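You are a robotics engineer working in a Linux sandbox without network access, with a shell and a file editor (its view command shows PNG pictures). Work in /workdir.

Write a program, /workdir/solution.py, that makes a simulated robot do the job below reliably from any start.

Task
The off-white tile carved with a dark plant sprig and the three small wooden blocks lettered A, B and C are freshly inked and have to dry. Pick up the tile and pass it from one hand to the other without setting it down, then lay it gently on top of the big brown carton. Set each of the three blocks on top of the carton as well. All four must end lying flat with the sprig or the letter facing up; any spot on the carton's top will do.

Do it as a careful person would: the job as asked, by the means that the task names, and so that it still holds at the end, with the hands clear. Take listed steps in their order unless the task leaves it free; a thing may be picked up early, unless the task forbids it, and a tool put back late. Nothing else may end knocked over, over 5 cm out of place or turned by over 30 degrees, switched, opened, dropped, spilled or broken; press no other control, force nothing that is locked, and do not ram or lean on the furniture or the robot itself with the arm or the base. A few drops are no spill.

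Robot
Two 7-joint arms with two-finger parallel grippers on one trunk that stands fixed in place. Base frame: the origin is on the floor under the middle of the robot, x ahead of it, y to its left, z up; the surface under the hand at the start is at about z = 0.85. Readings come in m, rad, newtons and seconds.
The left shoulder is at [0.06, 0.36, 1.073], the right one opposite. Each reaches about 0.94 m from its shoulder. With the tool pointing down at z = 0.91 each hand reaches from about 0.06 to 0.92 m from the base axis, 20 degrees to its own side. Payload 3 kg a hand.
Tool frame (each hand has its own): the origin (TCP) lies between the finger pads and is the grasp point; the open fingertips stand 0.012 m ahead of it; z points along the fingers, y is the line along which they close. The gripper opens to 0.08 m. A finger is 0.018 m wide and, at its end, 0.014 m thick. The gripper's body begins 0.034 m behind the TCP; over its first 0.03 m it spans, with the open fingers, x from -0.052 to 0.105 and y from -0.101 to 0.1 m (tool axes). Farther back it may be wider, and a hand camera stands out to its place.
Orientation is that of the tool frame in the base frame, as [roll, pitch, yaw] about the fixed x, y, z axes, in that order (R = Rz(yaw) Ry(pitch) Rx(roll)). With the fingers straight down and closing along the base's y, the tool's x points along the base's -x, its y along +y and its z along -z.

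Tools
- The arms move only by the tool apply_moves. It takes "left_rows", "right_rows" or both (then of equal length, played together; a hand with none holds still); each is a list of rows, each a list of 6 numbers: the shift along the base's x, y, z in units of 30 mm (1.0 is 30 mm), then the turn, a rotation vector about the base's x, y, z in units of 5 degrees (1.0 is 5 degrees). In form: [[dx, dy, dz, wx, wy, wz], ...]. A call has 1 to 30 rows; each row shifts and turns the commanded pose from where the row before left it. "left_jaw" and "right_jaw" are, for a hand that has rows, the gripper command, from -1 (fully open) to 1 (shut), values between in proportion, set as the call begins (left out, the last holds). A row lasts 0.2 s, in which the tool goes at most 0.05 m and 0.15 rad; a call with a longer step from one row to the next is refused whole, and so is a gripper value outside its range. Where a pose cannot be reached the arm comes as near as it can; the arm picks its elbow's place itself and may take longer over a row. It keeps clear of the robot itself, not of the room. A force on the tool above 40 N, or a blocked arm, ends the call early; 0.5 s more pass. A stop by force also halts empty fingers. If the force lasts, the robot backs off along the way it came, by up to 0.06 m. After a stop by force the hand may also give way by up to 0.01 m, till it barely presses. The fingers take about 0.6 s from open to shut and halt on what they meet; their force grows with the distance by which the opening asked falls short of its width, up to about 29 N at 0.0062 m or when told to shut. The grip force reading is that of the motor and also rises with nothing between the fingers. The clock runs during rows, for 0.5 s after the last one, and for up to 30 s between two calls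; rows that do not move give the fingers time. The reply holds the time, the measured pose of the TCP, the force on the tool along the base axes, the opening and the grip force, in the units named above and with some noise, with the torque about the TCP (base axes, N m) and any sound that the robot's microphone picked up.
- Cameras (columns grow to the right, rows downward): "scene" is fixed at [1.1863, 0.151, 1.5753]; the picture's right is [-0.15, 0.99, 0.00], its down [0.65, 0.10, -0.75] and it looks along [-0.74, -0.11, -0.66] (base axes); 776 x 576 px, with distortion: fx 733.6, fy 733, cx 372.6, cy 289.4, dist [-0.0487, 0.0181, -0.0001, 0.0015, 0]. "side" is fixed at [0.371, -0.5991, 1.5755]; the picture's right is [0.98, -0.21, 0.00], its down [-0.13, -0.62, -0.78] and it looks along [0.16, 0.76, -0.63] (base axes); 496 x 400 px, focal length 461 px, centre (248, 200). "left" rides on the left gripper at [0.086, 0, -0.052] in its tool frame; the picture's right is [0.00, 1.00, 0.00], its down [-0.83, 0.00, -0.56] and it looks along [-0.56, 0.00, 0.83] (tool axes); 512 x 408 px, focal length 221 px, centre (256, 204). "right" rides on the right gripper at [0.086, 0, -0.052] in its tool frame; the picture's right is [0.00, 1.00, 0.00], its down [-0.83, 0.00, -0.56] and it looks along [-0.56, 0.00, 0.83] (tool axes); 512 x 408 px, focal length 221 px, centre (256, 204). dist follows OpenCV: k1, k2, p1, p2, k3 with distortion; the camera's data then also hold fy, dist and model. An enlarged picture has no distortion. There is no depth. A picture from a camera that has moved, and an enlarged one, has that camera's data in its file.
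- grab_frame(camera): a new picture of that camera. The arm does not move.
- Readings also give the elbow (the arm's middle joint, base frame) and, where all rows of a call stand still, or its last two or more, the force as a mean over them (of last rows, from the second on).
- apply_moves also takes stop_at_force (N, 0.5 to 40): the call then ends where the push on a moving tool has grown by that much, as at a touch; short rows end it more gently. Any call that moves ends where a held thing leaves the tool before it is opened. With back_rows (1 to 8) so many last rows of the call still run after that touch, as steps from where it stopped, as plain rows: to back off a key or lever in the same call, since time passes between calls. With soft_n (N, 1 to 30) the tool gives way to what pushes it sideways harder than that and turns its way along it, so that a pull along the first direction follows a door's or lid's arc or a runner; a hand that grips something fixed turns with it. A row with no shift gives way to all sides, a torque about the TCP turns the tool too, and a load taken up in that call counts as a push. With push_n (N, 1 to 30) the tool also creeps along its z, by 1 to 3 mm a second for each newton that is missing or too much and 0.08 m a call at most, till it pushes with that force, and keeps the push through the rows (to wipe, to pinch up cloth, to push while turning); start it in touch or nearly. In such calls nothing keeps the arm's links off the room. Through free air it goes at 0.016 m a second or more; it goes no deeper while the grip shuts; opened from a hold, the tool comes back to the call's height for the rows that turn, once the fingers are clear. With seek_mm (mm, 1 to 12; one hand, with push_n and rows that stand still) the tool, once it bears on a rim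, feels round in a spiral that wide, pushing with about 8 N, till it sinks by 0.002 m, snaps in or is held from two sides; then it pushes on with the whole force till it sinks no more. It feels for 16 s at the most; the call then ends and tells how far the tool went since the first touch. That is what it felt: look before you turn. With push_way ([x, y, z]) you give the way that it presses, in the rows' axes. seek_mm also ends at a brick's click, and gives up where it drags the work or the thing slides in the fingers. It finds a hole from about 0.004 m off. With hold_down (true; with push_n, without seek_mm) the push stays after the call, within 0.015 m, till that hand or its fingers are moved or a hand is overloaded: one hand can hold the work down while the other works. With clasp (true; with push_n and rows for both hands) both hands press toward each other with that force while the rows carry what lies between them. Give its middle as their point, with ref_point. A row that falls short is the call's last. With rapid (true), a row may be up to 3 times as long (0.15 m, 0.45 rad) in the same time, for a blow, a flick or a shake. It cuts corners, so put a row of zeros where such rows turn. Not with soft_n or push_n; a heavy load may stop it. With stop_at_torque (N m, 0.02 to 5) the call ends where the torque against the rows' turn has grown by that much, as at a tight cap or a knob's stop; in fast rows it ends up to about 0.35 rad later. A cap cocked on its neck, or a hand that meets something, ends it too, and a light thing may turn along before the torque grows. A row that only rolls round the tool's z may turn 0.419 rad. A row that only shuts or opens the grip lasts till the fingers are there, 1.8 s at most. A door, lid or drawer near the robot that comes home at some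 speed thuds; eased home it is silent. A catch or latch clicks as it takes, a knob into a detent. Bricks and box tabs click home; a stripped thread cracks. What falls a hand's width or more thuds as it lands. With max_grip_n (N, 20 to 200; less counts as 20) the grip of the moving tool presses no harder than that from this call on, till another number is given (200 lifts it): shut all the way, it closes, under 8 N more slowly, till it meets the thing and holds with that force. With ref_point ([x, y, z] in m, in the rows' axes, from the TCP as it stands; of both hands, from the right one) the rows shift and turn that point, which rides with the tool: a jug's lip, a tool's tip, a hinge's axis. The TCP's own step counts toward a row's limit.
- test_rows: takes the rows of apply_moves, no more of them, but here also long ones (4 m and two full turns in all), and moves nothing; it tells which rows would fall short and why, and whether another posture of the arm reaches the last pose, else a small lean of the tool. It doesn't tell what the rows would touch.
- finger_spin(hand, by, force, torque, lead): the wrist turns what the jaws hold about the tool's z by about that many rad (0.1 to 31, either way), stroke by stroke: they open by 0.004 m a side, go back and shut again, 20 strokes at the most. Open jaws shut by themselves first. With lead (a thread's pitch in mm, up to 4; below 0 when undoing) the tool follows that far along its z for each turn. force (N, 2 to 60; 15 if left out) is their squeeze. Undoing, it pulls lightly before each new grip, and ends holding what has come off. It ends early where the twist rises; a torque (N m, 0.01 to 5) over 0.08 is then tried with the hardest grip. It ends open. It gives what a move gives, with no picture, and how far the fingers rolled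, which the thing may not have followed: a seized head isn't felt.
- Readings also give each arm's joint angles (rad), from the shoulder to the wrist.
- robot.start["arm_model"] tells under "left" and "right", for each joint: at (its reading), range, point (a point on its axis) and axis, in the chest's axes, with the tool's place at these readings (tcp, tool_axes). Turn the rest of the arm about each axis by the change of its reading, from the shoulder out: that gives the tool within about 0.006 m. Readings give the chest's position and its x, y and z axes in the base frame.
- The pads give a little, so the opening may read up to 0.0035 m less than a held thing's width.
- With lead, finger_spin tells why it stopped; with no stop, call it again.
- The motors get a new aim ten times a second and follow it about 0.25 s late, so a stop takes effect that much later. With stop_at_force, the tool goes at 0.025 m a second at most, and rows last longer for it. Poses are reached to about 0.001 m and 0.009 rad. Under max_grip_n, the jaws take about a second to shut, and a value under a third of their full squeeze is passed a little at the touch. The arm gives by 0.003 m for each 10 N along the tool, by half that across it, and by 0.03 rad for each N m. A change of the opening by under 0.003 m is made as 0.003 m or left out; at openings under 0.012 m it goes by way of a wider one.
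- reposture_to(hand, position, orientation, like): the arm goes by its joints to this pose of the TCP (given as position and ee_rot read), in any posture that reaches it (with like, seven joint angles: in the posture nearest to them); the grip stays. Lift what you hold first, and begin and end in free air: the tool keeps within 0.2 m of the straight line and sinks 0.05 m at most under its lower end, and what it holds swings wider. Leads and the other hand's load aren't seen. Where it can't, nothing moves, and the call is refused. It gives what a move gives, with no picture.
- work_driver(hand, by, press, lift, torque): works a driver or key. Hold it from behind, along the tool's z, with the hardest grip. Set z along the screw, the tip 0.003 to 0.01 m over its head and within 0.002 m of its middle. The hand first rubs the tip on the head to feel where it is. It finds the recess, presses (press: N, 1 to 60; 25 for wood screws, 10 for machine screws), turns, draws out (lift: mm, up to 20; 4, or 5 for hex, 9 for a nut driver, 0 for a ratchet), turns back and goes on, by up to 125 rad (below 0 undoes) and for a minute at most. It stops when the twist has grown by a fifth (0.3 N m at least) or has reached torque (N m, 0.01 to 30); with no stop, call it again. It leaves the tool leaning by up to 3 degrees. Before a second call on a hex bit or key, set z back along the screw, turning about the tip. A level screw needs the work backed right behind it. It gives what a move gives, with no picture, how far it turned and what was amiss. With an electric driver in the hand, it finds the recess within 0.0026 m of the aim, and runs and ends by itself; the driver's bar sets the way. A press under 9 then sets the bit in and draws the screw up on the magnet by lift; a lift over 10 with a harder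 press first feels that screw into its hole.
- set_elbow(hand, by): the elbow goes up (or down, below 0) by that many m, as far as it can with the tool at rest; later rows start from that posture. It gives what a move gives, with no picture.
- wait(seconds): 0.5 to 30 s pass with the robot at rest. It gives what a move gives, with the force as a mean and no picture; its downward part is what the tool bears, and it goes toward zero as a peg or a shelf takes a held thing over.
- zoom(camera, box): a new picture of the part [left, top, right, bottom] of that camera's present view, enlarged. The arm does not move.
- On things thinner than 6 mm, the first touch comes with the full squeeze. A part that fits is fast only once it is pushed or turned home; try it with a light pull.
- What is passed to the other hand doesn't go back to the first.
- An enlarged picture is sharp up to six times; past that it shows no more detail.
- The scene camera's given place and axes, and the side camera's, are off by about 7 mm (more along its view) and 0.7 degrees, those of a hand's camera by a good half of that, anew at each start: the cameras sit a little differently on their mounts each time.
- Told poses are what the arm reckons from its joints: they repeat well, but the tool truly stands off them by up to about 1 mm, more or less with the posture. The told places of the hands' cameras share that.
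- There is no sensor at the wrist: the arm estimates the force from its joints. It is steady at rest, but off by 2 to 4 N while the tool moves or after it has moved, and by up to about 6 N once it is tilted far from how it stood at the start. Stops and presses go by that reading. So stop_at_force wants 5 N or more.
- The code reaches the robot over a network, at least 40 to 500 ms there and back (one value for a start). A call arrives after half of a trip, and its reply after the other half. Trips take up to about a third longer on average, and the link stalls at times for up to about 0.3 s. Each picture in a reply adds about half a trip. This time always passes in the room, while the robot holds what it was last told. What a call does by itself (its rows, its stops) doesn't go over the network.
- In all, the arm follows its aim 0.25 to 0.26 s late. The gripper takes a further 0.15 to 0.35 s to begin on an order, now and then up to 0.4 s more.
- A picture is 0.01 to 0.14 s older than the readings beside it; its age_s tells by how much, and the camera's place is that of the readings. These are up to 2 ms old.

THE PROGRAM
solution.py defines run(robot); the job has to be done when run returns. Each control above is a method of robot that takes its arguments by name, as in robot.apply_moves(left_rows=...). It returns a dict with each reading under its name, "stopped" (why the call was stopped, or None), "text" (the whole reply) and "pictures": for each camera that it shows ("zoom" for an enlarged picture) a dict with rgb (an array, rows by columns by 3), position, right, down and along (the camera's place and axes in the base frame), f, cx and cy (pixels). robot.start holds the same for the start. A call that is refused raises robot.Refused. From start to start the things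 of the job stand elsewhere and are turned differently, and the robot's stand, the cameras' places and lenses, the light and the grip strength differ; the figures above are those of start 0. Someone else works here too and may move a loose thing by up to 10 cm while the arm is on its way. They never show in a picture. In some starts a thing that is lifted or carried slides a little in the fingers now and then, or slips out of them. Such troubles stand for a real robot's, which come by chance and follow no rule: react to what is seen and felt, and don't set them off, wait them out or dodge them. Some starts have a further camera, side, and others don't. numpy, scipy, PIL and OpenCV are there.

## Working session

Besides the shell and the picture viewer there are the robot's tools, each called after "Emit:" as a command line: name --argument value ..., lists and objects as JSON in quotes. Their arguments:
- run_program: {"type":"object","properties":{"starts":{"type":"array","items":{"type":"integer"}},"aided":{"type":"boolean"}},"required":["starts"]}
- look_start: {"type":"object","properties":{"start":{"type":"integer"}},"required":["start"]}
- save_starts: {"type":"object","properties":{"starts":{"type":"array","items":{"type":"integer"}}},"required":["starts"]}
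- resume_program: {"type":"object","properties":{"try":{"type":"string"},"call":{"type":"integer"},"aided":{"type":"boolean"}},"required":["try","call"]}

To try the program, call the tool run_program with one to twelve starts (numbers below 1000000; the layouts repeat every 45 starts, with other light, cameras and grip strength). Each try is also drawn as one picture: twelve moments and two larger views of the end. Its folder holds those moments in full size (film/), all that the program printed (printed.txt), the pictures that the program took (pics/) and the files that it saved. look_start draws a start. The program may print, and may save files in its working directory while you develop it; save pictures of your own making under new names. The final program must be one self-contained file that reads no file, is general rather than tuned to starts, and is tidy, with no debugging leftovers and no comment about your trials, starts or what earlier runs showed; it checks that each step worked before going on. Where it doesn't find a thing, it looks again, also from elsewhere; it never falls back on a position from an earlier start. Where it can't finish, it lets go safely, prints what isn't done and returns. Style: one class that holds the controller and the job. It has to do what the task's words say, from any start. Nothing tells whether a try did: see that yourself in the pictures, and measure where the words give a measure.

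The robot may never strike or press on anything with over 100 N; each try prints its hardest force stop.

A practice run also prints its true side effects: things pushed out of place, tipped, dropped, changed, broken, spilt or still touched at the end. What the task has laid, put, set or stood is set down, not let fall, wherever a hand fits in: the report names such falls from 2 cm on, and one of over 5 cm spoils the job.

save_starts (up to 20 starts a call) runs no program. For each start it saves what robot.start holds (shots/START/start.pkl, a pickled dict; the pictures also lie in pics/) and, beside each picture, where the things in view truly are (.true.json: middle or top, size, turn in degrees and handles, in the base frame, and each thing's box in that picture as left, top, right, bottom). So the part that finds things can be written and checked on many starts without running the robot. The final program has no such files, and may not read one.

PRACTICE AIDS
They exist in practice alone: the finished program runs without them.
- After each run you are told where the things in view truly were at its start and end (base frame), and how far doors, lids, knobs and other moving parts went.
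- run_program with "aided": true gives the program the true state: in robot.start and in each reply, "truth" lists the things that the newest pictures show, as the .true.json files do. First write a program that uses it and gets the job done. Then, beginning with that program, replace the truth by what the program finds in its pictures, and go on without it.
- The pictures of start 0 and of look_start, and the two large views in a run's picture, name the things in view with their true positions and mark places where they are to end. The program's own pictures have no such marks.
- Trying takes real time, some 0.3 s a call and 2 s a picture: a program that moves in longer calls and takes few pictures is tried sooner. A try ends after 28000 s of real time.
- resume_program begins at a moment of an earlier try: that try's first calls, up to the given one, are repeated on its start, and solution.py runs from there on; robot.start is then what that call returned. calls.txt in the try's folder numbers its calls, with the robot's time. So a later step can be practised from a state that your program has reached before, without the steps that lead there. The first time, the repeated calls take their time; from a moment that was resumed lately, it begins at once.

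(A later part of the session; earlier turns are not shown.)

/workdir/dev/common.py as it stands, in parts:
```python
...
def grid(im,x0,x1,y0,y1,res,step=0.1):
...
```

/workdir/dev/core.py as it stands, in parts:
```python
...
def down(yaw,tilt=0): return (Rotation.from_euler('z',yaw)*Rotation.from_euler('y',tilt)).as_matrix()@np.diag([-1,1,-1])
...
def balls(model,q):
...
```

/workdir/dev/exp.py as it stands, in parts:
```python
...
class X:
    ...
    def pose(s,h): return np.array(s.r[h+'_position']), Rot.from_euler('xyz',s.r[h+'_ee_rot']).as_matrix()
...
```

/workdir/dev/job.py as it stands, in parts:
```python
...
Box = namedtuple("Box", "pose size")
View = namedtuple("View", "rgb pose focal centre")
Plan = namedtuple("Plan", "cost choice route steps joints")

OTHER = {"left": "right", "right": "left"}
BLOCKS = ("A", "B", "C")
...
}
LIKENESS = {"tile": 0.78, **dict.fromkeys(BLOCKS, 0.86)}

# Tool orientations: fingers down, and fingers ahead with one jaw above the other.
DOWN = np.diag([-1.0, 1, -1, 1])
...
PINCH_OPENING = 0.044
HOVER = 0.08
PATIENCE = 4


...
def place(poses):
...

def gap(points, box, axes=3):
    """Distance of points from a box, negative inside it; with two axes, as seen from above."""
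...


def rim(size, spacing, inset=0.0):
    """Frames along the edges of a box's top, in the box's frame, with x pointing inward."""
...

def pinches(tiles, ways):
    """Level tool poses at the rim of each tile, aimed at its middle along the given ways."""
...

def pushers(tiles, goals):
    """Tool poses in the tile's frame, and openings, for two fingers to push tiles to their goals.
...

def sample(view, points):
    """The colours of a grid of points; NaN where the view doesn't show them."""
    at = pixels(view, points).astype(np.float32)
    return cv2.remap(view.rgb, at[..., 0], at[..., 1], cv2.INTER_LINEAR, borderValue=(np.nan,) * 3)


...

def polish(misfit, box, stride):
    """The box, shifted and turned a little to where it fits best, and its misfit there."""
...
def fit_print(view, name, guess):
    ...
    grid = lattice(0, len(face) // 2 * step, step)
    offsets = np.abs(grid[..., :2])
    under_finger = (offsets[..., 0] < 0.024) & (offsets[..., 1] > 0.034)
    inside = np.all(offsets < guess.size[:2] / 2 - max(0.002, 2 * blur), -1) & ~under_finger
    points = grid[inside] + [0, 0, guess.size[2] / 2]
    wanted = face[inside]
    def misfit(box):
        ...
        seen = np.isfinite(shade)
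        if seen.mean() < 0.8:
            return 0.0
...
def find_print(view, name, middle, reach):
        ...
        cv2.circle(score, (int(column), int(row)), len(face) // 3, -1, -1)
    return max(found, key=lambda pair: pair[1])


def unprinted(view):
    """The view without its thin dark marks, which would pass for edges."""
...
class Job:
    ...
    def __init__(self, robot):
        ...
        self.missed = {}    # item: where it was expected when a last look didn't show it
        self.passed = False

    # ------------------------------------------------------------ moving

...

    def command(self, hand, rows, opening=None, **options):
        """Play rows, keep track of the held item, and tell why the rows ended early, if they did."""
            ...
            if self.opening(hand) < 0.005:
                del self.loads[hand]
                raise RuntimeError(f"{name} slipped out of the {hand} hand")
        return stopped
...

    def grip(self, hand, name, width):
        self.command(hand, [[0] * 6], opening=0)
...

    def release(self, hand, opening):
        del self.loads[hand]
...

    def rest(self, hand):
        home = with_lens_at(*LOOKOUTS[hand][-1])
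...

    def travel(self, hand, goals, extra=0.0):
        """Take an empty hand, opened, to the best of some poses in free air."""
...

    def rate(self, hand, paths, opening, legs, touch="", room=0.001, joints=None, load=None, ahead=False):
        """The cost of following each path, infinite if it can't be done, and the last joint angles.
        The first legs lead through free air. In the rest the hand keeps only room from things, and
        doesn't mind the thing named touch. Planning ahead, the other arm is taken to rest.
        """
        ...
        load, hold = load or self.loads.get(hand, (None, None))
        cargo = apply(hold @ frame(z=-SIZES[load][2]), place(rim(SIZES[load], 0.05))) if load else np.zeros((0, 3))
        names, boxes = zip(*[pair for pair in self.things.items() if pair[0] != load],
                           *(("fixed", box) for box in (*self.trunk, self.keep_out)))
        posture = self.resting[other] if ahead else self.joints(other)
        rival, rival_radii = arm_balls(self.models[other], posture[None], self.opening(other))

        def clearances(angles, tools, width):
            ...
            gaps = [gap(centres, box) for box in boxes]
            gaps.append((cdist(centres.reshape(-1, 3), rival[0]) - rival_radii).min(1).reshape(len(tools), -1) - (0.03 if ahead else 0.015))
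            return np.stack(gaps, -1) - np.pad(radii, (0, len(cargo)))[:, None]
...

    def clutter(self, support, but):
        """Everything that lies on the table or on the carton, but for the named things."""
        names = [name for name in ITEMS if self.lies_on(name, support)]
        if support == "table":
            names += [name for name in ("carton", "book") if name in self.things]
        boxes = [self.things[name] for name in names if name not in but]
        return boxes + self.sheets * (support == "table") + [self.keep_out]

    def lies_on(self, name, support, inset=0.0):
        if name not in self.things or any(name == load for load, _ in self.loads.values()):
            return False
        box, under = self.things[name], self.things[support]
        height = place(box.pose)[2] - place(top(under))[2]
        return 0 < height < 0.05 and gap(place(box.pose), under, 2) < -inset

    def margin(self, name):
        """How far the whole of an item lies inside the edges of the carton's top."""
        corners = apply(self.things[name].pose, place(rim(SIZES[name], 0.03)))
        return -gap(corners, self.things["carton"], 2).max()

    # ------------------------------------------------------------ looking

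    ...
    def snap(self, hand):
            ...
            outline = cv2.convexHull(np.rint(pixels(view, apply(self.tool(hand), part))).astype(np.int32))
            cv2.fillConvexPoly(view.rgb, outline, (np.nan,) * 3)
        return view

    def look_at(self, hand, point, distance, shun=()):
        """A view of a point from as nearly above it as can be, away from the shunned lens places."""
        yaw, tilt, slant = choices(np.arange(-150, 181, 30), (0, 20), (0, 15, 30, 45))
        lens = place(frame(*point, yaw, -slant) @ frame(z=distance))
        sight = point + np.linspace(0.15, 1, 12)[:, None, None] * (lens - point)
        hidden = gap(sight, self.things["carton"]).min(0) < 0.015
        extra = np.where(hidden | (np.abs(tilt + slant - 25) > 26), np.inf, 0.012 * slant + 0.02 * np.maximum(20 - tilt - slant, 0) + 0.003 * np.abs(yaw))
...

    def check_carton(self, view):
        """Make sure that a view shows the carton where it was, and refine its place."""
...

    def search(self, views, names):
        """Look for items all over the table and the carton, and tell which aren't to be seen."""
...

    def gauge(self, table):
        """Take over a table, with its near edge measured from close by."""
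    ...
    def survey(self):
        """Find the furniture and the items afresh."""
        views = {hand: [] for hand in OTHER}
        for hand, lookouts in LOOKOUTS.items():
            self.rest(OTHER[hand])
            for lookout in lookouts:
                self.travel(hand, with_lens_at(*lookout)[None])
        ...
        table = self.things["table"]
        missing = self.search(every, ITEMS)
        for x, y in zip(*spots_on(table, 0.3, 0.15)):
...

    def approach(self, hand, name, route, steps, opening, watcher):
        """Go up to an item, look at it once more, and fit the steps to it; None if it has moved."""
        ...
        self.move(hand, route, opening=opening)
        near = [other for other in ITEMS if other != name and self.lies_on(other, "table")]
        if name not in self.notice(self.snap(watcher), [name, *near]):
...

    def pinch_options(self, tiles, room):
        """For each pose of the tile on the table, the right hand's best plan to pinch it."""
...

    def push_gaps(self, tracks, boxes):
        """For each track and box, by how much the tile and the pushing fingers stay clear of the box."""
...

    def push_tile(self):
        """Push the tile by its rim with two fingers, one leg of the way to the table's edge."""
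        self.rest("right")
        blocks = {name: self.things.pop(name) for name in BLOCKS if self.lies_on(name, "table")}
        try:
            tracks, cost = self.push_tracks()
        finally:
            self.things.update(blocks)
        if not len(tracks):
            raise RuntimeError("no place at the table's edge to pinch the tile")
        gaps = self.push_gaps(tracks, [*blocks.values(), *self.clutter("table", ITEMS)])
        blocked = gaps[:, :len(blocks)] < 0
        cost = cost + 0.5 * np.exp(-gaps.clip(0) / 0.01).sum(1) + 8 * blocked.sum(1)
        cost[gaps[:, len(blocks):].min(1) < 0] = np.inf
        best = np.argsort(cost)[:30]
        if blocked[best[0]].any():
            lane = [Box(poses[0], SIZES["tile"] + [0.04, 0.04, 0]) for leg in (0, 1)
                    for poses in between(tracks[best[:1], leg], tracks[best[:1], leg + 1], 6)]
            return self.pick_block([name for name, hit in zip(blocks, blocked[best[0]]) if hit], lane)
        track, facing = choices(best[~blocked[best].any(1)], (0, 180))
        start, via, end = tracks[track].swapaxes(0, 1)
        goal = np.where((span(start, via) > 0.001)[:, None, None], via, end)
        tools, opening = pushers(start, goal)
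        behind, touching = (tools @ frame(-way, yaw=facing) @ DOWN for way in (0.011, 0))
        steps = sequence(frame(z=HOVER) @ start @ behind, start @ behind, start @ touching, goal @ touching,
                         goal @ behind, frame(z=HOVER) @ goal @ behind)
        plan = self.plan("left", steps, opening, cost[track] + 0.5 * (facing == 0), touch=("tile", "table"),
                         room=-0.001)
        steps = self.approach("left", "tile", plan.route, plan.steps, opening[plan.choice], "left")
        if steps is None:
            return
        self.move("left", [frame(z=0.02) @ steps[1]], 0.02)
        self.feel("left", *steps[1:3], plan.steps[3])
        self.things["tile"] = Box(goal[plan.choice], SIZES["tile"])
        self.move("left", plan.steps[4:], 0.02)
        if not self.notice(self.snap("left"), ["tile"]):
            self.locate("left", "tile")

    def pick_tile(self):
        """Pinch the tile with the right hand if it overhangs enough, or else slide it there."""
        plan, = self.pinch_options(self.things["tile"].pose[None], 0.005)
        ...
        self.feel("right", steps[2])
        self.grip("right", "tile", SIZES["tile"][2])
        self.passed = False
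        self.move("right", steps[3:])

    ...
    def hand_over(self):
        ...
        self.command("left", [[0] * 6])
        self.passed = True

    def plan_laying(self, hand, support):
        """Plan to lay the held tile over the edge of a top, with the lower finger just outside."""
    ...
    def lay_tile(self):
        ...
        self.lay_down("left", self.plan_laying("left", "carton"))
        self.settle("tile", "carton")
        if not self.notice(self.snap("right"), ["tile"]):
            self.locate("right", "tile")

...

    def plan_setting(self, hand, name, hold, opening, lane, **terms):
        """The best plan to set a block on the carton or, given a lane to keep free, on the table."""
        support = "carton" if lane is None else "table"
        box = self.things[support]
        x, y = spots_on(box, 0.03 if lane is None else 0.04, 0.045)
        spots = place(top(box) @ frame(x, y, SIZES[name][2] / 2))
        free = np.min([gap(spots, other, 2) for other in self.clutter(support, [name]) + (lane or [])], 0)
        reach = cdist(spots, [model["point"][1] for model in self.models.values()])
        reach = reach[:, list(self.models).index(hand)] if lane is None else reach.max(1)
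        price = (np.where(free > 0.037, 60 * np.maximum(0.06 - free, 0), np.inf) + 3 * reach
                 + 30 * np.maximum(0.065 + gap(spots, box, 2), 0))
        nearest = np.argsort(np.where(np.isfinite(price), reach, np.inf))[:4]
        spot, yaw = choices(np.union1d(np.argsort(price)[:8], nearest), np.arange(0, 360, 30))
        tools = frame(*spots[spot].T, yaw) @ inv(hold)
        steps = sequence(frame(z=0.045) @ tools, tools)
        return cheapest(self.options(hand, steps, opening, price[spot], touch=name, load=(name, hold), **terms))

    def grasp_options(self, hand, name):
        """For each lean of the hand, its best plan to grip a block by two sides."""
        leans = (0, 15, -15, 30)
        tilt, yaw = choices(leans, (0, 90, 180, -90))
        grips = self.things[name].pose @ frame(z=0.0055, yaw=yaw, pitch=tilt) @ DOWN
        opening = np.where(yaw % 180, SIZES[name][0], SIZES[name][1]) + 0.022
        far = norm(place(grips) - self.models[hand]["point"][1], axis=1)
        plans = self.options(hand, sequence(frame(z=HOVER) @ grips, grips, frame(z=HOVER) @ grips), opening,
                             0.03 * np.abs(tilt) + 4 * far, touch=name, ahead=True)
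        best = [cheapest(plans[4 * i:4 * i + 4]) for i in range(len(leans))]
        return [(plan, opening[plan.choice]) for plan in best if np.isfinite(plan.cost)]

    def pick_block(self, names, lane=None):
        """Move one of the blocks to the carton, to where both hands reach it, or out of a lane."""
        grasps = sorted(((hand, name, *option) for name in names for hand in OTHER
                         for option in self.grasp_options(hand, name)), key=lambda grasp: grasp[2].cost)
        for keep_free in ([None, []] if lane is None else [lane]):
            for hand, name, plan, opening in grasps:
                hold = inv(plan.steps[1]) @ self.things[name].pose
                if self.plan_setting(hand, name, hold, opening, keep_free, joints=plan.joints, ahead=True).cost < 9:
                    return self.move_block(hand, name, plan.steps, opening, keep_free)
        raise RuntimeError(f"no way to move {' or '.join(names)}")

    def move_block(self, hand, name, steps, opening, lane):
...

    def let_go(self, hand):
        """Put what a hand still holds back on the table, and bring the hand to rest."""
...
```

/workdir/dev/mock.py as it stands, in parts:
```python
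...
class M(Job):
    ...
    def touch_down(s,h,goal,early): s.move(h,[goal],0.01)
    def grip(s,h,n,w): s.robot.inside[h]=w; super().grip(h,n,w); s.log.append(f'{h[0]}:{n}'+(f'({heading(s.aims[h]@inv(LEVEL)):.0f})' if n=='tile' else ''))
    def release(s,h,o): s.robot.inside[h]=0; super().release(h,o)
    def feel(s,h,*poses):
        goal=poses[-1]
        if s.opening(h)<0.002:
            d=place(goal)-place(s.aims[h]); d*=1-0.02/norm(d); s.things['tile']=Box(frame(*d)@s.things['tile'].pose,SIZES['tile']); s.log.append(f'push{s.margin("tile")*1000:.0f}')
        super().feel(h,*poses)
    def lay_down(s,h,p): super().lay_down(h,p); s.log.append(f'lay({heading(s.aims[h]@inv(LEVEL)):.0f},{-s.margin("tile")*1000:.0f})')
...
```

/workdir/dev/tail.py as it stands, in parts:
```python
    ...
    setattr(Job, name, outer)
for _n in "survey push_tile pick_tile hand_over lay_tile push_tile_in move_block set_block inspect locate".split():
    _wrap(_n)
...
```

```bash
cd /workdir/dev && cp job.py job_v2.py && python - <<'E'
s=open('job.py').read()
def sub(a,b,cnt=1):
    global s
    assert s.count(a)>=1,a
    s=s.replace(a,b,cnt)
def cut(a,b,new):
    global s
    i=s.index(a); j=s.index(b,i); s=s[:i]+new+s[j:]

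sub('''HOVER = 0.08
''','''HOVER = 0.08
LEANS = np.array([0, 15, -15, 30, -25, 40, -35, 50])
''')
sub('''LIKENESS = {"tile": 0.78, **dict.fromkeys(BLOCKS, 0.86)}
''','''LIKENESS = {"tile": 0.78, **dict.fromkeys(BLOCKS, 0.86)}
OUTLINE_FIT = 0.5
''')
# geometry
sub('''def gap(points, box, axes=3):''','''def face_turns():
    """The turns of a box that bring each of its six faces to the top."""
    return frame(yaw=[0, 0, 0, 0, 90, 90], pitch=[0, 90, 180, -90, 90, -90])


def upright(box):
    """The same box, with its axes renamed so that z is the one that points up."""
    turn = max(face_turns(), key=lambda turn: (box.pose @ turn)[2, 2])
    return Box(box.pose @ turn, np.abs(box.size @ turn[:3, :3]))


def faces_up(box):
    return box.pose[2, 2] > 0.9


def gap(points, box, axes=3):''')
sub('''def rim(size, spacing, inset=0.0):''','''def hidden(points, eyes, box):
    """Whether a box stands between points and the eyes that look at them."""
    start, end = (np.subtract(p, place(box.pose)) @ box.pose[:3, :3] for p in (points, eyes))
    shares = np.array([(side * box.size / 2 - start) / (end - start + 1e-9) for side in (1, -1)])
    return shares.min(0).max(-1).clip(0, 1) < shares.max(0).min(-1).clip(0, 1)


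def rim(size, spacing, inset=0.0):''')
cut('def pinches(','def pushers(','''def pinches(tiles, ways, skews=0):
    """Level tool poses at the rim of each tile, aimed at its middle along some ways, or skew to that."""
    to_rim = 1 / np.abs(frame(yaw=ways)[:, :2, 0] / SIZES["tile"][:2] * 2).max(1)
    inward = frame(-np.minimum(to_rim - 0.009, 0.056), yaw=skews)
    return tiles[..., None, :, :] @ frame(yaw=ways) @ inward @ LEVEL


def settings(hold, size):
    """For each lean, the tool pose that sets a held block on the origin, how far the block then
    has to tip to lie flat, and whether its print will face up (1), aside (0) or down (-1)."""
    tools = frame(pitch=LEANS) @ DOWN
    blocks = tools @ hold
    rises = blocks[:, 2, :3]
    tools = frame(z=np.abs(rises) @ size / 2) @ frame(*-place(blocks).T) @ tools
    return tools, np.degrees(np.arccos(np.abs(rises).max(1).clip(0, 1))), np.rint(rises[:, 2])


def setting_costs(hold, size):
    _, tipping, facing = settings(hold, size)
    return np.where(tipping < 17, 0.1 * tipping + 3 * (1 - facing), np.inf)


''')
# vision
sub('''    offsets = np.abs(grid[..., :2])
    under_finger = (offsets[..., 0] < 0.024) & (offsets[..., 1] > 0.034)
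    inside = np.all(offsets < guess.size[:2] / 2 - max(0.002, 2 * blur), -1) & ~under_finger
''','''    inside = np.all(np.abs(grid[..., :2]) < guess.size[:2] / 2 - max(0.002, 2 * blur), -1)
''')
sub('if seen.mean() < 0.8:','if seen.mean() < 0.7:')
sub('''def unprinted(view):''','''def outline_fits(views, poses, size, screen, blur):
    """How well the edges of a box, at each of the poses, lie on edges in the views."""
    edges = np.array([np.roll((0, a, b), axis) for axis in range(3) for a in (-1, 1) for b in (-1, 1)])
    points = (edges + (edges == 0) * np.linspace(-0.7, 0.7, 5)[:, None, None]) * size / 2
    world, into_box = apply(poses, points.reshape(-1, 3)).reshape(-1, *points.shape), inv(poses)
    total, weight = 0, 20
    for view in views:
        eye, at = place(view.pose), pixels(view, world)
        run = at[:, -1] - at[:, 0]
        length = norm(run, axis=-1)
        width = np.maximum(blur * view.focal / norm(place(poses) - eye, axis=1), 1)
        across = run[..., ::-1] * [1, -1] * (width[:, None] / (length + 1e-6))[..., None]
        one, other = (shades(view, (at + side * across[:, None]).reshape(len(poses), -1, 2)) for side in (1, -1))
        steps = (colour(one) - colour(other)).reshape(world.shape)
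        fits = (steps.mean(1) ** 2).sum(-1) / ((steps ** 2).sum(-1).mean(1) + 0.12 ** 2)
        length *= (apply(into_box, [eye]) * edges > size / 2).any(-1) & np.isfinite(fits)
        length *= ~hidden(world[:, 2], eye, screen)
        total, weight = total + (np.nan_to_num(fits) * length).sum(1), weight + length.sum(1)
    return total / weight


def find_outline(views, size, spots, screen, yaws):
    """The box that fits the views' edges best while it stands on one of the spots, and how well."""
    trials = frame(*(spots + [0, 0, size[2] / 2]).T, np.reshape(yaws, (-1, 1))).reshape(-1, 4, 4)
    parts = np.array_split(trials, len(trials) // 3000 + 1)
    fits = np.concatenate([outline_fits(views, poses, size, screen, 0.003) for poses in parts])
    box = Box(trials[fits.argmax()], size)
    for blur in (0.002, 0):
        box, misfit = polish(lambda trial: -outline_fits(views, trial.pose[None], size, screen, blur)[0], box, 0.002)
    return box, -misfit


def find_plain(views, name, spots, screen):
    """An item's shape, lying on any face on one of the spots, and how well it fits the views."""
    turns, stride = ([0], 6) if name == "tile" else ([0, 1, 4], 12)
    sizes = [np.abs(SIZES[name] @ turn[:3, :3]) for turn in face_turns()[turns]]
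    return best_of(find_outline(views, size, spots, screen, np.arange(0, 180, stride)) for size in sizes)


def ways_to_lie(shape, name):
    """The poses of an item that give it a shape, with its print not facing up."""
    poses = (shape.pose @ frame(yaw=[0, 90, 180, -90])[:, None] @ inv(face_turns()[1:])).reshape(-1, 4, 4)
    return [Box(pose, SIZES[name]) for pose in poses
            if np.allclose(np.abs(shape.pose[:3, :3].T @ pose[:3, :3]) @ SIZES[name], shape.size)]


def letter_evidence(views, name, box):
    """How much the views speak for (positive) or against an item's print being where a box has it."""
    sights = [place(inv(top(box)) @ view.pose) for view in views]
    likeness = [fit_print(view, name, box)[1] for view, sight in zip(views, sights) if sight[2] > 0.3 * norm(sight)]
    return max(likeness) - 0.7 if likeness else 0.0


def unprinted(view):''')
sub('''def sample(view, points):
    """The colours of a grid of points; NaN where the view doesn't show them."""
    at = pixels(view, points).astype(np.float32)
    return cv2.remap(view.rgb, at[..., 0], at[..., 1], cv2.INTER_LINEAR, borderValue=(np.nan,) * 3)
''','''def shades(view, at):
    """The colours at a grid of pixel places; NaN where the view has none."""
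    return cv2.remap(view.rgb, at.astype(np.float32), None, cv2.INTER_LINEAR, borderValue=(np.nan,) * 3)


def sample(view, points):
    return shades(view, pixels(view, points))
''')
sub('''def polish(''','''def best_of(finds):
    return max(finds, key=lambda find: find[-1])


def polish(''')
sub('return max(found, key=lambda pair: pair[1])','return best_of(found)')

# controller
sub('''        self.passed = False

    # ---''','''        self.placed = set()
        self.passed = False

    # ---''')
sub('''                del self.loads[hand]
                raise''','''                del self.loads[hand], self.things[name]
                raise''')
cut('    def grip(self','    def release(','''    def grip(self, hand, name, narrowest, widest):
        self.command(hand, [[0] * 6], opening=0)
        if not narrowest - 0.005 < self.opening(hand) < widest + 0.005:
            self.command(hand, [[0] * 6], opening=max(widest, self.opening(hand)) + 0.02)
            raise RuntimeError(f"the {hand} hand didn't get hold of {name}")
        self.loads[hand] = name, inv(self.aims[hand]) @ self.things[name].pose
        self.placed.discard(name)

''')
sub('self.grip("right", "tile", SIZES["tile"][2])','self.grip("right", "tile", 0.012, 0.012)')
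cut('    def rest(self','    def travel(','''    def rest(self, *hands):
        for hand in sorted(hands, key=lambda hand: -place(self.aims[hand])[2]):
            home = with_lens_at(*LOOKOUTS[hand][-1])
            if span(self.aims[hand], home) > 0.005:
                self.travel(hand, home[None])
            self.resting[hand] = self.joints(hand)

''')
sub('joints=None, load=None, ahead=False):','joints=None, load=None, rival=None):')
sub('''doesn't mind the thing named touch. Planning ahead, the other arm is taken to rest.''','''doesn't mind the things named in touch. To plan ahead, give the other arm's joints as rival.''')
sub('''        posture = self.resting[other] if ahead else self.joints(other)
        rival, rival_radii = arm_balls(self.models[other], posture[None], self.opening(other))
''','''        ahead = rival is not None
        rival, rival_radii = arm_balls(self.models[other], (rival if ahead else self.joints(other))[None],
                                       self.opening(other))
        rival_radii += 0.02 if ahead else 0.015
''')
sub('''.min(1).reshape(len(tools), -1) - (0.03 if ahead else 0.015))''','''.min(1).reshape(len(tools), -1))''')
sub('''        cargo = apply(hold @ frame(z=-SIZES[load][2]), place(rim(SIZES[load], 0.05))) if load else np.zeros((0, 3))
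''','''        cargo = np.zeros((0, 3))
        if load:
            outline = place(rim(SIZES[load], 0.05))
            cargo = apply(hold, np.vstack([outline, -outline]))
''')
cut('    def clutter(','    def margin(','''    def clutter(self, support, but):
        """Everything that stands or lies on the table or on the carton, but for the named things."""
        held = [name for name, _ in self.loads.values()]
        under = self.things[support]
        boxes = [upright(box) for name, box in self.things.items() if name not in (*but, *held, support)
                 and place(box.pose)[2] > place(top(under))[2]]
        return boxes + self.sheets * (support == "table") + [self.keep_out]

    def ground(self, point, but):
        """The name of the highest flat thing under a point, other than the one named."""
        tops = [name for name in ("table", "book", "carton", "tile") if name in self.things and name != but
                and gap(point, self.things[name], 2) < 0.003]
        return max(tops, key=lambda name: place(top(upright(self.things[name])))[2], default=None)

    def support(self, name):
        """What an item lies on, if it is known and not in a hand."""
        if name in self.things and all(name != held for held, _ in self.loads.values()):
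            return self.ground(place(self.things[name].pose), name)
        return None

''')
sub('''            cv2.fillConvexPoly(view.rgb, outline, (np.nan,) * 3)
        return view
''','''            cv2.fillConvexPoly(view.rgb, outline, (np.nan,) * 3)
        if OTHER[hand] in self.loads:
            (centres,), radii = self.balls(OTHER[hand])
            depths = apply(inv(view.pose), centres)[:, 2]
            for at, radius, depth in zip(pixels(view, centres), radii + 0.006, depths):
                if depth > 2 * radius:
                    cv2.circle(view.rgb, np.rint(at).astype(int).tolist(), round(view.focal * radius / depth), (np.nan,) * 3, -1)
        return view
''')
sub('''    def command(self''','''    def balls(self, hand):
        return arm_balls(self.models[hand], self.joints(hand)[None], self.opening(hand))

    def command(self''')
cut('    def look_at(self','    def check_carton(','''    def viewpoints(self, hand, point, distance, shun):
        """Tool poses for a view of a point and their costs: best from above and unlike shunned views."""
        yaw, tilt, slant = choices(np.arange(-150, 181, 30), (0, 20), (0, 15, 30, 45))
        lens = place(frame(*point, yaw, -slant) @ frame(z=distance))
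        cost = 0.012 * slant + 0.02 * np.maximum(20 - tilt - slant, 0) + 0.003 * np.abs(yaw)
        for view in shun:
            cost += 3 * np.exp(-norm(lens - place(view.pose), axis=1) / 0.08)
        (centres,), radii = self.balls(OTHER[hand])
        for share in np.linspace(0.2, 0.8, 5):
            cost += 50 * np.maximum(0.025 - (cdist(point + share * (lens - point), centres) - radii).min(1), 0)
        carton = self.things["carton"]
        cost += 3 * hidden(point, lens, carton._replace(size=carton.size + [0.04, 0.04, -0.002]))
        useless = hidden(point + [0, 0, 0.002], lens, carton) | (np.abs(tilt + slant - 25) > 26)
        return with_lens_at(*lens.T, yaw, tilt), np.where(useless, np.inf, cost)

    def look_at(self, hand, point, distance, shun=()):
        self.travel(hand, *self.viewpoints(hand, point, distance, shun))
        return self.snap(hand)

    def look_round(self, point, distance, count):
        """Views of a point from several sides, by the nearer hand that gets there; maybe none."""
        views = []
        for hand in sorted(OTHER, key=lambda hand: norm(point - self.models[hand]["point"][1])):
            while len(views) < count:
                goals, cost = self.viewpoints(hand, point, distance, views)
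                plans = self.options(hand, goals[:, None], 0.08, cost, rival=self.resting[OTHER[hand]])
                if np.isinf(cheapest(plans).cost):
                    break
                self.rest(OTHER[hand])
                self.travel(hand, cheapest(plans).steps)
                views.append(self.snap(hand))
        return views

    def recognise(self, view, name):
        """An item as a view shows it near its last known place, or None."""
        old = self.things[name]
        if not faces_up(old):
            shape = upright(old)
            spots = lattice(place(top(shape)) - [0, 0, shape.size[2]], 0.012, 0.003).reshape(-1, 3)
            yaws = heading(shape.pose) + np.array([-8, 0, 8])
            found, fit = find_outline([view], shape.size, spots, self.things["carton"], yaws)
            return Box(found.pose @ inv(shape.pose) @ old.pose, old.size) if fit > OUTLINE_FIT else None
        box, likeness = fit_print(view, name, old)
        if likeness < LIKENESS[name]:
            box, likeness = find_print(view, name, place(top(old)), 0.12)
        return Box(frame(*place(box.pose), heading(box.pose)), box.size) if likeness > LIKENESS[name] else None

    def notice(self, view, names):
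        """Bring the named items up to date from a view, and tell which of them it shows."""
        seen = []
        for name in names:
            box = self.recognise(view, name)
            if box is None:
                continue
            seen.append(name)
            close = norm(place(view.pose) - place(box.pose)) < 0.36
            if close or span(self.things[name].pose, box.pose, 0.06) > 0.008:
                self.things[name] = box
            for hand, (load, _) in self.loads.items():
                if load == name:
                    self.loads[hand] = name, inv(self.aims[hand]) @ self.things[name].pose
        return seen

    def locate(self, hand, name):
        """Take a close look at an item, from one place after another until it shows."""
        views = []
        for distance in (0.24, 0.3, 0.3):
            views.append(self.look_at(hand, place(self.things[name].pose), distance, views))
            if self.notice(views[-1], [name]):
                return
        raise RuntimeError(f"{name} isn't where it should be")

''')
cut('    def search(self','    def gauge(','''    def tops(self, name):
        """The flat things that an item might lie on, by name."""
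        return {under: upright(self.things[under]) for under in ("table", "carton", "book", "tile")
                if under in self.things and under != name}

    def search(self, views):
        """Look for the prints of the missing items on every top."""
        for name in self.missing():
            best = LIKENESS[name]
            for under, box in self.tops(name).items():
                middle = place(top(box)) + [0, 0, SIZES[name][2]]
                for view in views:
                    if best < LIKENESS[name] + 0.07:
                        found, likeness = find_print(view, name, middle, norm(box.size[:2]) / 2)
                        if likeness > best and self.ground(place(found.pose), name) == under:
                            best, self.things[name] = likeness, found

    def search_plain(self, views, examined):
        """Look for the bare wood of missing items that lie on another face, and examine such places."""
        table, carton = self.things["table"], self.things["carton"]
        for name in self.missing():
            for under, box in self.tops(name).items():
                spots = place(top(box) @ frame(*spots_on(box, 0.004, 0.003)))
                warm = np.array([np.where(hidden(spots + [0, 0, 0.002], place(view.pose), carton), np.nan,
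                                          warmth(sample(view, spots[None]))[0, :, 0]) for view in views])
                free = np.min([gap(spots, other, 2) for other in self.clutter(under, ())
                               if other.size[2] > 0.01], 0) > 0.008
                if box.size[2] == table.size[2]:
                    free &= np.ma.median(np.ma.masked_invalid(warm - np.nanmedian(warm)), 0).filled(0) > 0.08
                free &= cdist(spots, examined).min(1) > 0.03
                if name not in self.things and free.any():
                    shape, fit = find_plain(views, name, spots[free], carton)
                    if fit > OUTLINE_FIT:
                        examined.append(place(top(shape)) - [0, 0, shape.size[2]])
                        self.examine(name, examined[-1])

    def examine(self, name, spot):
        """Find out from close by whether a missing item lies at a spot, and on which face."""
        views = self.look_round(spot + [0, 0, 0.015], 0.2, 3)
        self.search(views[:2])
        if name in self.things or not views:
            return
        spots = lattice(spot, 0.024, 0.003).reshape(-1, 3)
        shape, fit = find_plain(views, name, spots, self.things["carton"])
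        taken = any(gap(place(shape.pose), box) < 0 for box in self.things.values())
        if fit > OUTLINE_FIT and not taken:
            alike = [other for other in self.missing() if SIZES[other][0] == SIZES[name][0]]
            name, box, _ = best_of((other, box, letter_evidence(views, other, box) + 0.01 * (other == name))
                                   for other in alike for box in ways_to_lie(shape, other))
            self.things[name] = box
            print(f"{name} doesn't lie with its print up")

    def missing(self):
        return [name for name in ITEMS if name not in self.things]

''')
sub('''        views = {hand: [] for hand in OTHER}
        for hand, lookouts in LOOKOUTS.items():
            self.rest(OTHER[hand])
''','''        views = {hand: [] for hand in OTHER}
        self.rest(*OTHER)
        for hand, lookouts in LOOKOUTS.items():
''')
cut('        missing = self.search(every, ITEMS)','    def approach(','''        self.things = {name: box for name, box in self.things.items() if name not in ITEMS}
        self.search(every)
        examined = [np.zeros(3)]
        self.search_plain(every, examined)
        for point in (*place(top(table) @ frame(*spots_on(table, 0.3, 0.15))), place(top(carton))):
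            if self.missing() and gap(point + [0, 0, 0.04], carton) > 0.03:
                more = self.look_round(point, 0.33, 2)
                self.search(more)
                if more:
                    self.search_plain(more, examined)
        if not self.sheets and "tile" in self.things:
            self.sheets = find_sheets(every, table, self.things["tile"])

''')
sub('''if other != name and self.lies_on(other, "table")]''','''if other != name and self.support(other) == "table"]''')

# the tile
cut('    def pinch_options(','    def push_gaps(','''    def pinch_options(self, tiles, room, skews):
        """For each pose of the tile on the table, the right hand's best plan to pinch it."""
        way, skew = choices(np.arange(0, 360, 5), skews)
        grips = pinches(tiles, way, skew)
        ready, drawn_in = grips @ frame(z=-0.045), grips @ frame(z=0.03)
        steps = sequence(frame(z=0.15) @ ready, ready, grips, frame(z=0.03) @ grips, frame(z=0.05) @ drawn_in,
                         frame(z=0.15) @ drawn_in)
        tips = gap(apply(grips, TIPS), self.things["table"], 2).min(-1)
        behind = apply(inv(grips) @ tiles[:, None], place(rim(SIZES["tile"], 0.1)))[..., 2].min(-1)
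        extra = 0.012 * np.abs(way % 180 - 90) + 0.02 * np.abs(skew) + 100 * np.maximum(0.012 - tips, 0)
        extra[(tips < room) | (behind < -0.027)] = np.inf
        plans = self.options("right", steps.reshape(-1, *steps.shape[2:]), PINCH_OPENING, extra.ravel(),
                             touch="tile", room=0.002, rival=self.resting["left"])
        return [cheapest(plans[i:i + len(way)]) for i in range(0, len(plans), len(way))]

    def push_tracks(self, tile):
        """Ways over the table (start, via, end) that leave the tile ready to be pinched, and costs."""
        table = self.things["table"]
        inside, along = choices((0.015, 0.02, 0.026), np.arange(-0.1, 0.21, 0.02))
        spots = place(top(table) @ frame(inside - table.size[0] / 2, along, tile.size[2] / 2))
        ends = frame(*spots.T, heading(tile.pose))
        free = footprint_gaps(ends, tile.size, self.clutter("table", ITEMS)).min(1) > 0.008
        ends, inside = ends[free], inside[free]
        for skews in ([0], [-20, 20]):
            worth = [plan.cost for plan in self.pinch_options(ends, 0.008, skews)] + 60 * (0.026 - inside)
            if np.isfinite(worth).any():
                break
        vias = place(top(table) @ frame(*spots_on(table, 0.03, 0.04), tile.size[2] / 2))
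        vias = vias[np.abs(norm(vias - place(tile.pose), axis=1) - 0.12) < 0.1]
        end, via = choices(np.flatnonzero(np.isfinite(worth)), np.arange(len(vias) + 1))
        vias = frame(*np.vstack([place(tile.pose), vias]).T, heading(tile.pose))
        tracks = sequence(tile.pose, vias[via], ends[end])
        return tracks, worth[end] + 4 * norm(np.diff(place(tracks), axis=1), axis=2).sum(1) + 2 * (via > 0)

''')
cut('    def push_tile(self','    def plan_laying(','''    def push_tile(self):
        """Clear the tile's best way to the table's edge, or push it along one leg of that way."""
        tile = upright(self.things["tile"])
        blocks = {name: self.things.pop(name) for name in BLOCKS if self.support(name) in ("table", "tile")}
        try:
            tracks, cost = self.push_tracks(tile)
        finally:
            self.things.update(blocks)
        if not len(tracks):
            raise RuntimeError("no place at the table's edge to pinch the tile")
        gaps = self.push_gaps(tracks, [*map(upright, blocks.values()), *self.clutter("table", ITEMS)])
        blocked = gaps[:, :len(blocks)] < 0
        cost = cost + 0.5 * np.exp(-gaps.clip(0) / 0.01).sum(1) + 8 * blocked.sum(1)
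        cost[gaps[:, len(blocks):].min(1) < 0] = np.inf
        best = np.argsort(cost)[:30]
        if blocked[best[0]].any():
            lane = [Box(poses[0], tile.size + [0.04, 0.04, 0]) for leg in (0, 1)
                    for poses in between(tracks[best[:1], leg], tracks[best[:1], leg + 1], 6)]
            return self.pick_block([name for name, hit in zip(blocks, blocked[best[0]]) if hit], lane)
        best = best[~blocked[best].any(1)]
        start, via, end = tracks[best].swapaxes(0, 1)
        self.push(tile.pose, np.where((span(start, via) > 0.001)[:, None, None], via, end), cost[best])

    def push(self, start, goals, cost):
        """Push the tile by its rim, with two fingers, to the best of some goals."""
        goal, facing = choices(np.arange(len(goals)), (0, 180))
        tools, opening = pushers(start, goals[goal])
        behind, touching = (tools @ frame(-way, yaw=facing) @ DOWN for way in (0.011, 0))
        steps = sequence(frame(z=HOVER) @ start @ behind, start @ behind, start @ touching,
                         goals[goal] @ touching, goals[goal] @ behind, frame(z=HOVER) @ goals[goal] @ behind)
        terms = dict(touch=("tile", "table"), room=-0.001)
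        plans = {hand: cheapest(self.options(hand, steps, opening, cost[goal] + 0.5 * (facing == 0),
                                             rival=self.resting[OTHER[hand]], **terms)) for hand in OTHER}
        hand = "left" if plans["left"].cost < plans["right"].cost + 1 else "right"
        choice = plans[hand].choice
        self.rest(OTHER[hand])
        plan = self.plan(hand, steps[[choice]], opening[choice], cost[goal[choice]], **terms)
        steps = self.approach(hand, "tile", plan.route, plan.steps, opening[choice], hand)
        if steps is None:
            return
        self.move(hand, [frame(z=0.02) @ steps[1]], 0.02)
        self.feel(hand, *steps[1:3], plan.steps[3])
        self.things["tile"] = Box(plan.steps[3] @ inv(steps[2]) @ self.things["tile"].pose, SIZES["tile"])
        self.move(hand, plan.steps[4:], 0.02)
        if not self.notice(self.snap(hand), ["tile"]):
            self.locate(hand, "tile")

    def pick_tile(self):
        """Pinch the tile with the right hand if it overhangs enough, or else push it there."""
        plan, = self.pinch_options(upright(self.things["tile"]).pose[None], 0.005, (0, -20, 20))
        if np.isinf(plan.cost):
            return self.push_tile()
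        self.rest("left")
        plan = self.plan("right", plan.steps[None], PINCH_OPENING, touch="tile", room=0.002)
        steps = self.approach("right", "tile", [*plan.route, plan.steps[1]], plan.steps, PINCH_OPENING, "left")
        if steps is None:
            return
        self.feel("right", steps[2])
        self.grip("right", "tile", 0.012, 0.012)
        self.passed = False
        self.move("right", steps[3:])

    def taking_steps(self, giver):
        """The left hand's ways to take the tile by an end from the right hand's pose, and their costs."""
        end, skew = choices((90, -90), (-40, -28, -15, 0, 15, 28, 40))
        grips = pinches(giver @ self.loads["right"][1], end + skew)
        apart = norm(place(grips) - place(giver), axis=-1) > 0.055
        return sequence(grips @ frame(z=-0.06), grips), np.where(apart, 0.03 * np.abs(skew), np.inf)

    def plan_giving(self):
        """Plan where the right hand offers the tile, rolled over on the way if its print is down."""
        hold = self.loads["right"][1]
        givers = frame(*choices((0.32, 0.38, 0.44), (-0.04, 0.03, 0.1), (1.05, 1.12), (-15, 0, 15, 30))) @ LEVEL
        roll = np.array([0] if (LEVEL @ hold)[2, 2] > 0 else [0, -90, -180])
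        steps = givers[:, None] @ frame(yaw=roll)
        beyond = np.maximum(gap(place(steps[:, -1] @ hold), self.things["table"], 2) + 0.1, 0)
        givings = [plan for plan in self.options("right", steps, 0.012, 10 * beyond) if np.isfinite(plan.cost)]
        best, least = None, np.inf
        for giving in sorted(givings, key=lambda plan: plan.cost):
            if giving.cost + 2 < least:
                steps, extra = self.taking_steps(giving.steps[-1])
                taking = cheapest(self.options("left", steps, PINCH_OPENING, extra, touch="tile", rival=giving.joints))
                if giving.cost + taking.cost < least:
                    best, least = giving, giving.cost + taking.cost
        if best is None:
            raise RuntimeError("no place to pass the tile")
        return best

    def hand_over(self):
        """Bring the tile over the table, where the left hand takes it from the right."""
        if (self.aims["right"] @ self.loads["right"][1])[2, 2] < 0 or self.aims["right"][2, 1] < 0:
            giving = self.plan_giving()
            self.move("right", [*giving.route, *giving.steps[1:]])
        self.locate("left", "tile")
        steps, extra = self.taking_steps(self.aims["right"])
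        plan = self.plan("left", steps, PINCH_OPENING, extra, touch="tile")
        self.move("left", plan.route, opening=PINCH_OPENING)
        self.feel("left", plan.steps[1])
        self.grip("left", "tile", 0.012, 0.012)
        self.release("right", PINCH_OPENING)
        self.back_off("right")
        self.command("left", [[0] * 6])
        self.passed = True

''')
sub('''        self.settle("tile", "carton")
''','''        self.settle("tile", "carton")
        self.placed.add("tile")
''')

# the blocks
cut('    def plan_setting(','    def let_go(','''    def plan_setting(self, hand, name, hold, opening, lane, **terms):
        """The best plan to set a block on the carton or, given a lane to keep free, on the table."""
        support = "carton" if lane is None else "table"
        box = self.things[support]
        spots = place(top(box) @ frame(*spots_on(box, 0.03 if lane is None else 0.04, 0.045)))
        free = np.min([gap(spots, other, 2) for other in self.clutter(support, [name]) + (lane or [])], 0)
        reach = cdist(spots, [model["point"][1] for model in self.models.values()])
        reach = reach[:, list(self.models).index(hand)] if lane is None else reach.max(1)
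        price = (np.where(free > 0.037, 60 * np.maximum(0.06 - free, 0), np.inf) + 3 * reach
                 + 30 * np.maximum(0.065 + gap(spots, box, 2), 0))
        nearest = np.argsort(np.where(np.isfinite(price), reach, np.inf))[:4]
        tools, tipping, facing = settings(hold, SIZES[name])
        costs = setting_costs(hold, SIZES[name])
        if lane is None:
            costs[(tipping > 3) | (facing < 1)] = np.inf
        leans = np.flatnonzero(costs <= costs.min() + 1.2)
        spot, yaw, lean = choices(np.union1d(np.argsort(price)[:8], nearest), np.arange(0, 360, 30), leans)
        tools = frame(*spots[spot].T, yaw) @ tools[lean]
        return cheapest(self.options(hand, sequence(frame(z=0.045) @ tools, tools), opening, price[spot] + costs[lean],
                                     touch=name, load=(name, hold), **terms))

    def grasp_options(self, hand, name, skews):
        """For each lean of the hand, its best plan to grip a block by two sides, with the jaws' opening."""
        block, shape = self.things[name], upright(self.things[name])
        lean, yaw, skew = choices(LEANS[:4] if faces_up(block) else LEANS, (0, 90, 180, -90), skews)
        aside = 0.012 * np.sin(np.radians(lean))
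        square, grips = (shape.pose @ frame(yaw=turn) @ frame(aside, 0, 0.006, 0, lean) @ DOWN
                         for turn in (yaw, yaw + skew))
        opening = np.where(skew, 0.08, np.where(yaw % 180, *shape.size[:2]) + 0.022)
        extra = (0.03 * np.abs(lean) + 0.05 * np.abs(skew) + 4 * norm(place(grips) - self.models[hand]["point"][1], axis=1)
                 + [setting_costs(hold, block.size).min() for hold in inv(square) @ block.pose])
        plans = self.options(hand, sequence(frame(z=HOVER) @ grips, grips, frame(z=HOVER) @ grips), opening,
                             extra, touch=name, rival=self.resting[OTHER[hand]])
        best = [cheapest([plans[i] for i in np.flatnonzero(lean == value)]) for value in np.unique(lean)]
        return [Grasp(hand, name, plan, opening[plan.choice], inv(square[plan.choice]) @ block.pose)
                for plan in best if np.isfinite(plan.cost)]

    def pick_block(self, names, lane=None):
        """Move a block to the carton, or else over the table: to turn it, into reach, or out of a lane."""
        for skews in ([0], [-40, -20, 20, 40]):
            grasps = [grasp for name in names for hand in OTHER for grasp in self.grasp_options(hand, name, skews)]
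            for keep_free in ([None, []] if lane is None else [lane]):
                for grasp in sorted(grasps, key=lambda grasp: grasp.plan.cost):
                    setting = self.plan_setting(grasp.hand, grasp.name, grasp.hold, grasp.opening, keep_free,
                                                joints=grasp.plan.joints, rival=self.resting[OTHER[grasp.hand]])
                    if setting.cost < (9 if keep_free is None else np.inf):
                        return self.move_block(grasp, keep_free)
        raise RuntimeError(f"no way to move {' or '.join(names)}")

    def move_block(self, grasp, lane):
        hand, name, plan, opening, hold = grasp
        self.rest(OTHER[hand])
        plan = self.plan(hand, plan.steps[None], opening, touch=name)
        steps = self.approach(hand, name, plan.route, plan.steps, opening, hand)
        if steps is None:
            return
        self.move(hand, [frame(z=0.035) @ steps[1]], 0.02)
        self.feel(hand, steps[1])
        self.grip(hand, name, np.abs(hold[1, :3]) @ SIZES[name], opening - 0.022)
        self.loads[hand] = name, hold
        self.move(hand, steps[2:])
        self.set_block(hand, lane)

    def set_block(self, hand, lane):
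        name, hold = self.loads[hand]
        opening = self.opening(hand) + 0.022
        plan = self.plan_setting(hand, name, hold, opening, lane)
        if np.isinf(plan.cost) and lane is None:
            return self.set_block(hand, [])
        if np.isinf(plan.cost):
            raise RuntimeError(f"no place to set {name} down")
        self.move(hand, plan.route)
        self.touch_down(hand, plan.steps[1], 0.015)
        self.release(hand, opening)
        upturned = not faces_up(self.things[name])
        self.settle(name, "carton" if lane is None else "table")
        if lane is None:
            self.placed.add(name)
        self.move(hand, plan.steps[:1], 0.02)
        if upturned or not self.notice(self.snap(hand), [name]):
            self.examine(name, place(self.things.pop(name).pose) - [0, 0, SIZES[name][2] / 2])

    # ------------------------------------------------------------ the job

    def undone(self):
        return [name for name in ITEMS if name not in self.placed or self.support(name) != "carton"
                or not faces_up(self.things[name]) or self.margin(name) < 0]

    def inspect(self):
        """Look over the carton with both hands clear of it."""
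        self.rest("left")
        seen = self.notice(self.look_at_carton("right"), ITEMS)
        for name in ITEMS:
            if name not in seen:
                views = self.look_round(place(self.things[name].pose), 0.24, 2)
                if not any(self.notice(view, [name]) for view in views):
                    raise RuntimeError(f"{name} isn't where it should be")

    def step(self):
        """Do what is next, and tell whether anything is left to do."""
        carrying = {name: hand for hand, (name, _) in self.loads.items()}
        blocks = [name for name in self.undone() if name in BLOCKS and name in self.things]
        if carrying.get("tile") == "right":
            self.hand_over()
        elif "tile" in carrying:
            self.lay_tile()
        elif carrying:
            self.set_block(*carrying.values(), [] if self.support("tile") == "table" else None)
        elif self.support("tile") == "table":
            self.pick_tile()
        elif self.support("tile") == "carton" and self.margin("tile") < 0:
            self.push_tile_in()
        elif blocks:
            self.pick_block(blocks)
        elif self.missing():
            raise RuntimeError(f"{' and '.join(self.missing())} can't be found")
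        else:
            self.inspect()
            return bool(self.undone())
        return True

''')
sub('''Plan = namedtuple("Plan", "cost choice route steps joints")
''','''Plan = namedtuple("Plan", "cost choice route steps joints")
Grasp = namedtuple("Grasp", "hand name plan opening hold")
''')
sub('''        self.placed = set()
        self.passed = False
''','''        self.placed = set()  # what a hand has set down on the carton
''')
sub('''        self.passed = False
        self.move("right", steps[3:])''','''        self.move("right", steps[3:])''')
sub('''        self.passed = True
''','')
open('job.py','w').write(s)

m=open('mock.py').read()
m=m.replace("def grip(s,h,n,w): s.robot.inside[h]=w; super().grip(h,n,w);","def grip(s,h,n,w,w2): s.robot.inside[h]=w; super().grip(h,n,w,w2);")
m=m.replace("    def check_carton(","""    def release(s,h,o):
        s.robot.inside[h]=0; s.last=s.things[s.loads[h][0]]; super().release(h,o)
    def examine(s,n,spot):
        u=upright(s.last); flat=frame(*spot[:2],TABLE_TOP+u.size[2]/2,heading(u.pose)); s.things[n]=Box(flat@inv(u.pose)@s.last.pose,SIZES[n]); s.log.append(f'f{s.things[n].pose[2,2]:.0f}/{np.degrees(np.arccos(min(1,u.pose[2,2]))):.0f}')
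        s.look_round(spot+[0,0,0.015],0.2,3)
    def check_carton(""").replace("    def release(s,h,o): s.robot.inside[h]=0; super().release(h,o)\n","")
open('mock.py','w').write(m)
t=open('tail.py').read().replace('inspect locate','inspect locate examine push'); open('tail.py','w').write(t)
E
grep -n "ahead=\|lies_on\|passed" job.py; time python mock.py 0 17 29 36 38 27
```

```text
0 cpu 17 sim 194 calls 71 slack 0.20 P62/71 P72/15 r:tile(11) l:tile(-108) lay(-86,39) push19 l:C >c l:B >c r:A >c | All four lie on the carton.
17 cpu 18 sim 217 calls 85 slack 0.47 P30/15 r:tile(-22) l:tile(-130) lay(-64,51) push15 r:C >c l:B >t r:B >c l:A >t r:A >c | All four lie on the carton.
29 cpu 12 sim 187 calls 68 slack 0.10 P84/15 r:tile(-23) l:tile(-125) lay(-60,32) push13 r:B >c l:A >c r:C >c | All four lie on the carton.
36 cpu 13 sim 171 calls 64 slack 0.42 P213/15 r:tile(-36) l:tile(-98) lay(-85,39) push19 r:A >c r:B >c r:C >c | All four lie on the carton.
38 cpu 8 sim 44 calls 21 slack 0.92 P P P P | Trouble: no place at the table's edge to pinch the tile; Not on the carton as asked: tile, A, B, C
27 cpu 12 sim 111 calls 43 slack 0.31 P l:B >t P200/15 r:tile(-38) l:tile(-118) lay(-45,443) | Trouble: no place to lay the tile on the carton; Not on the carton as asked: tile, A, B, C
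real	0m44.373s
user	1m19.749s
sys	0m0.456s
```

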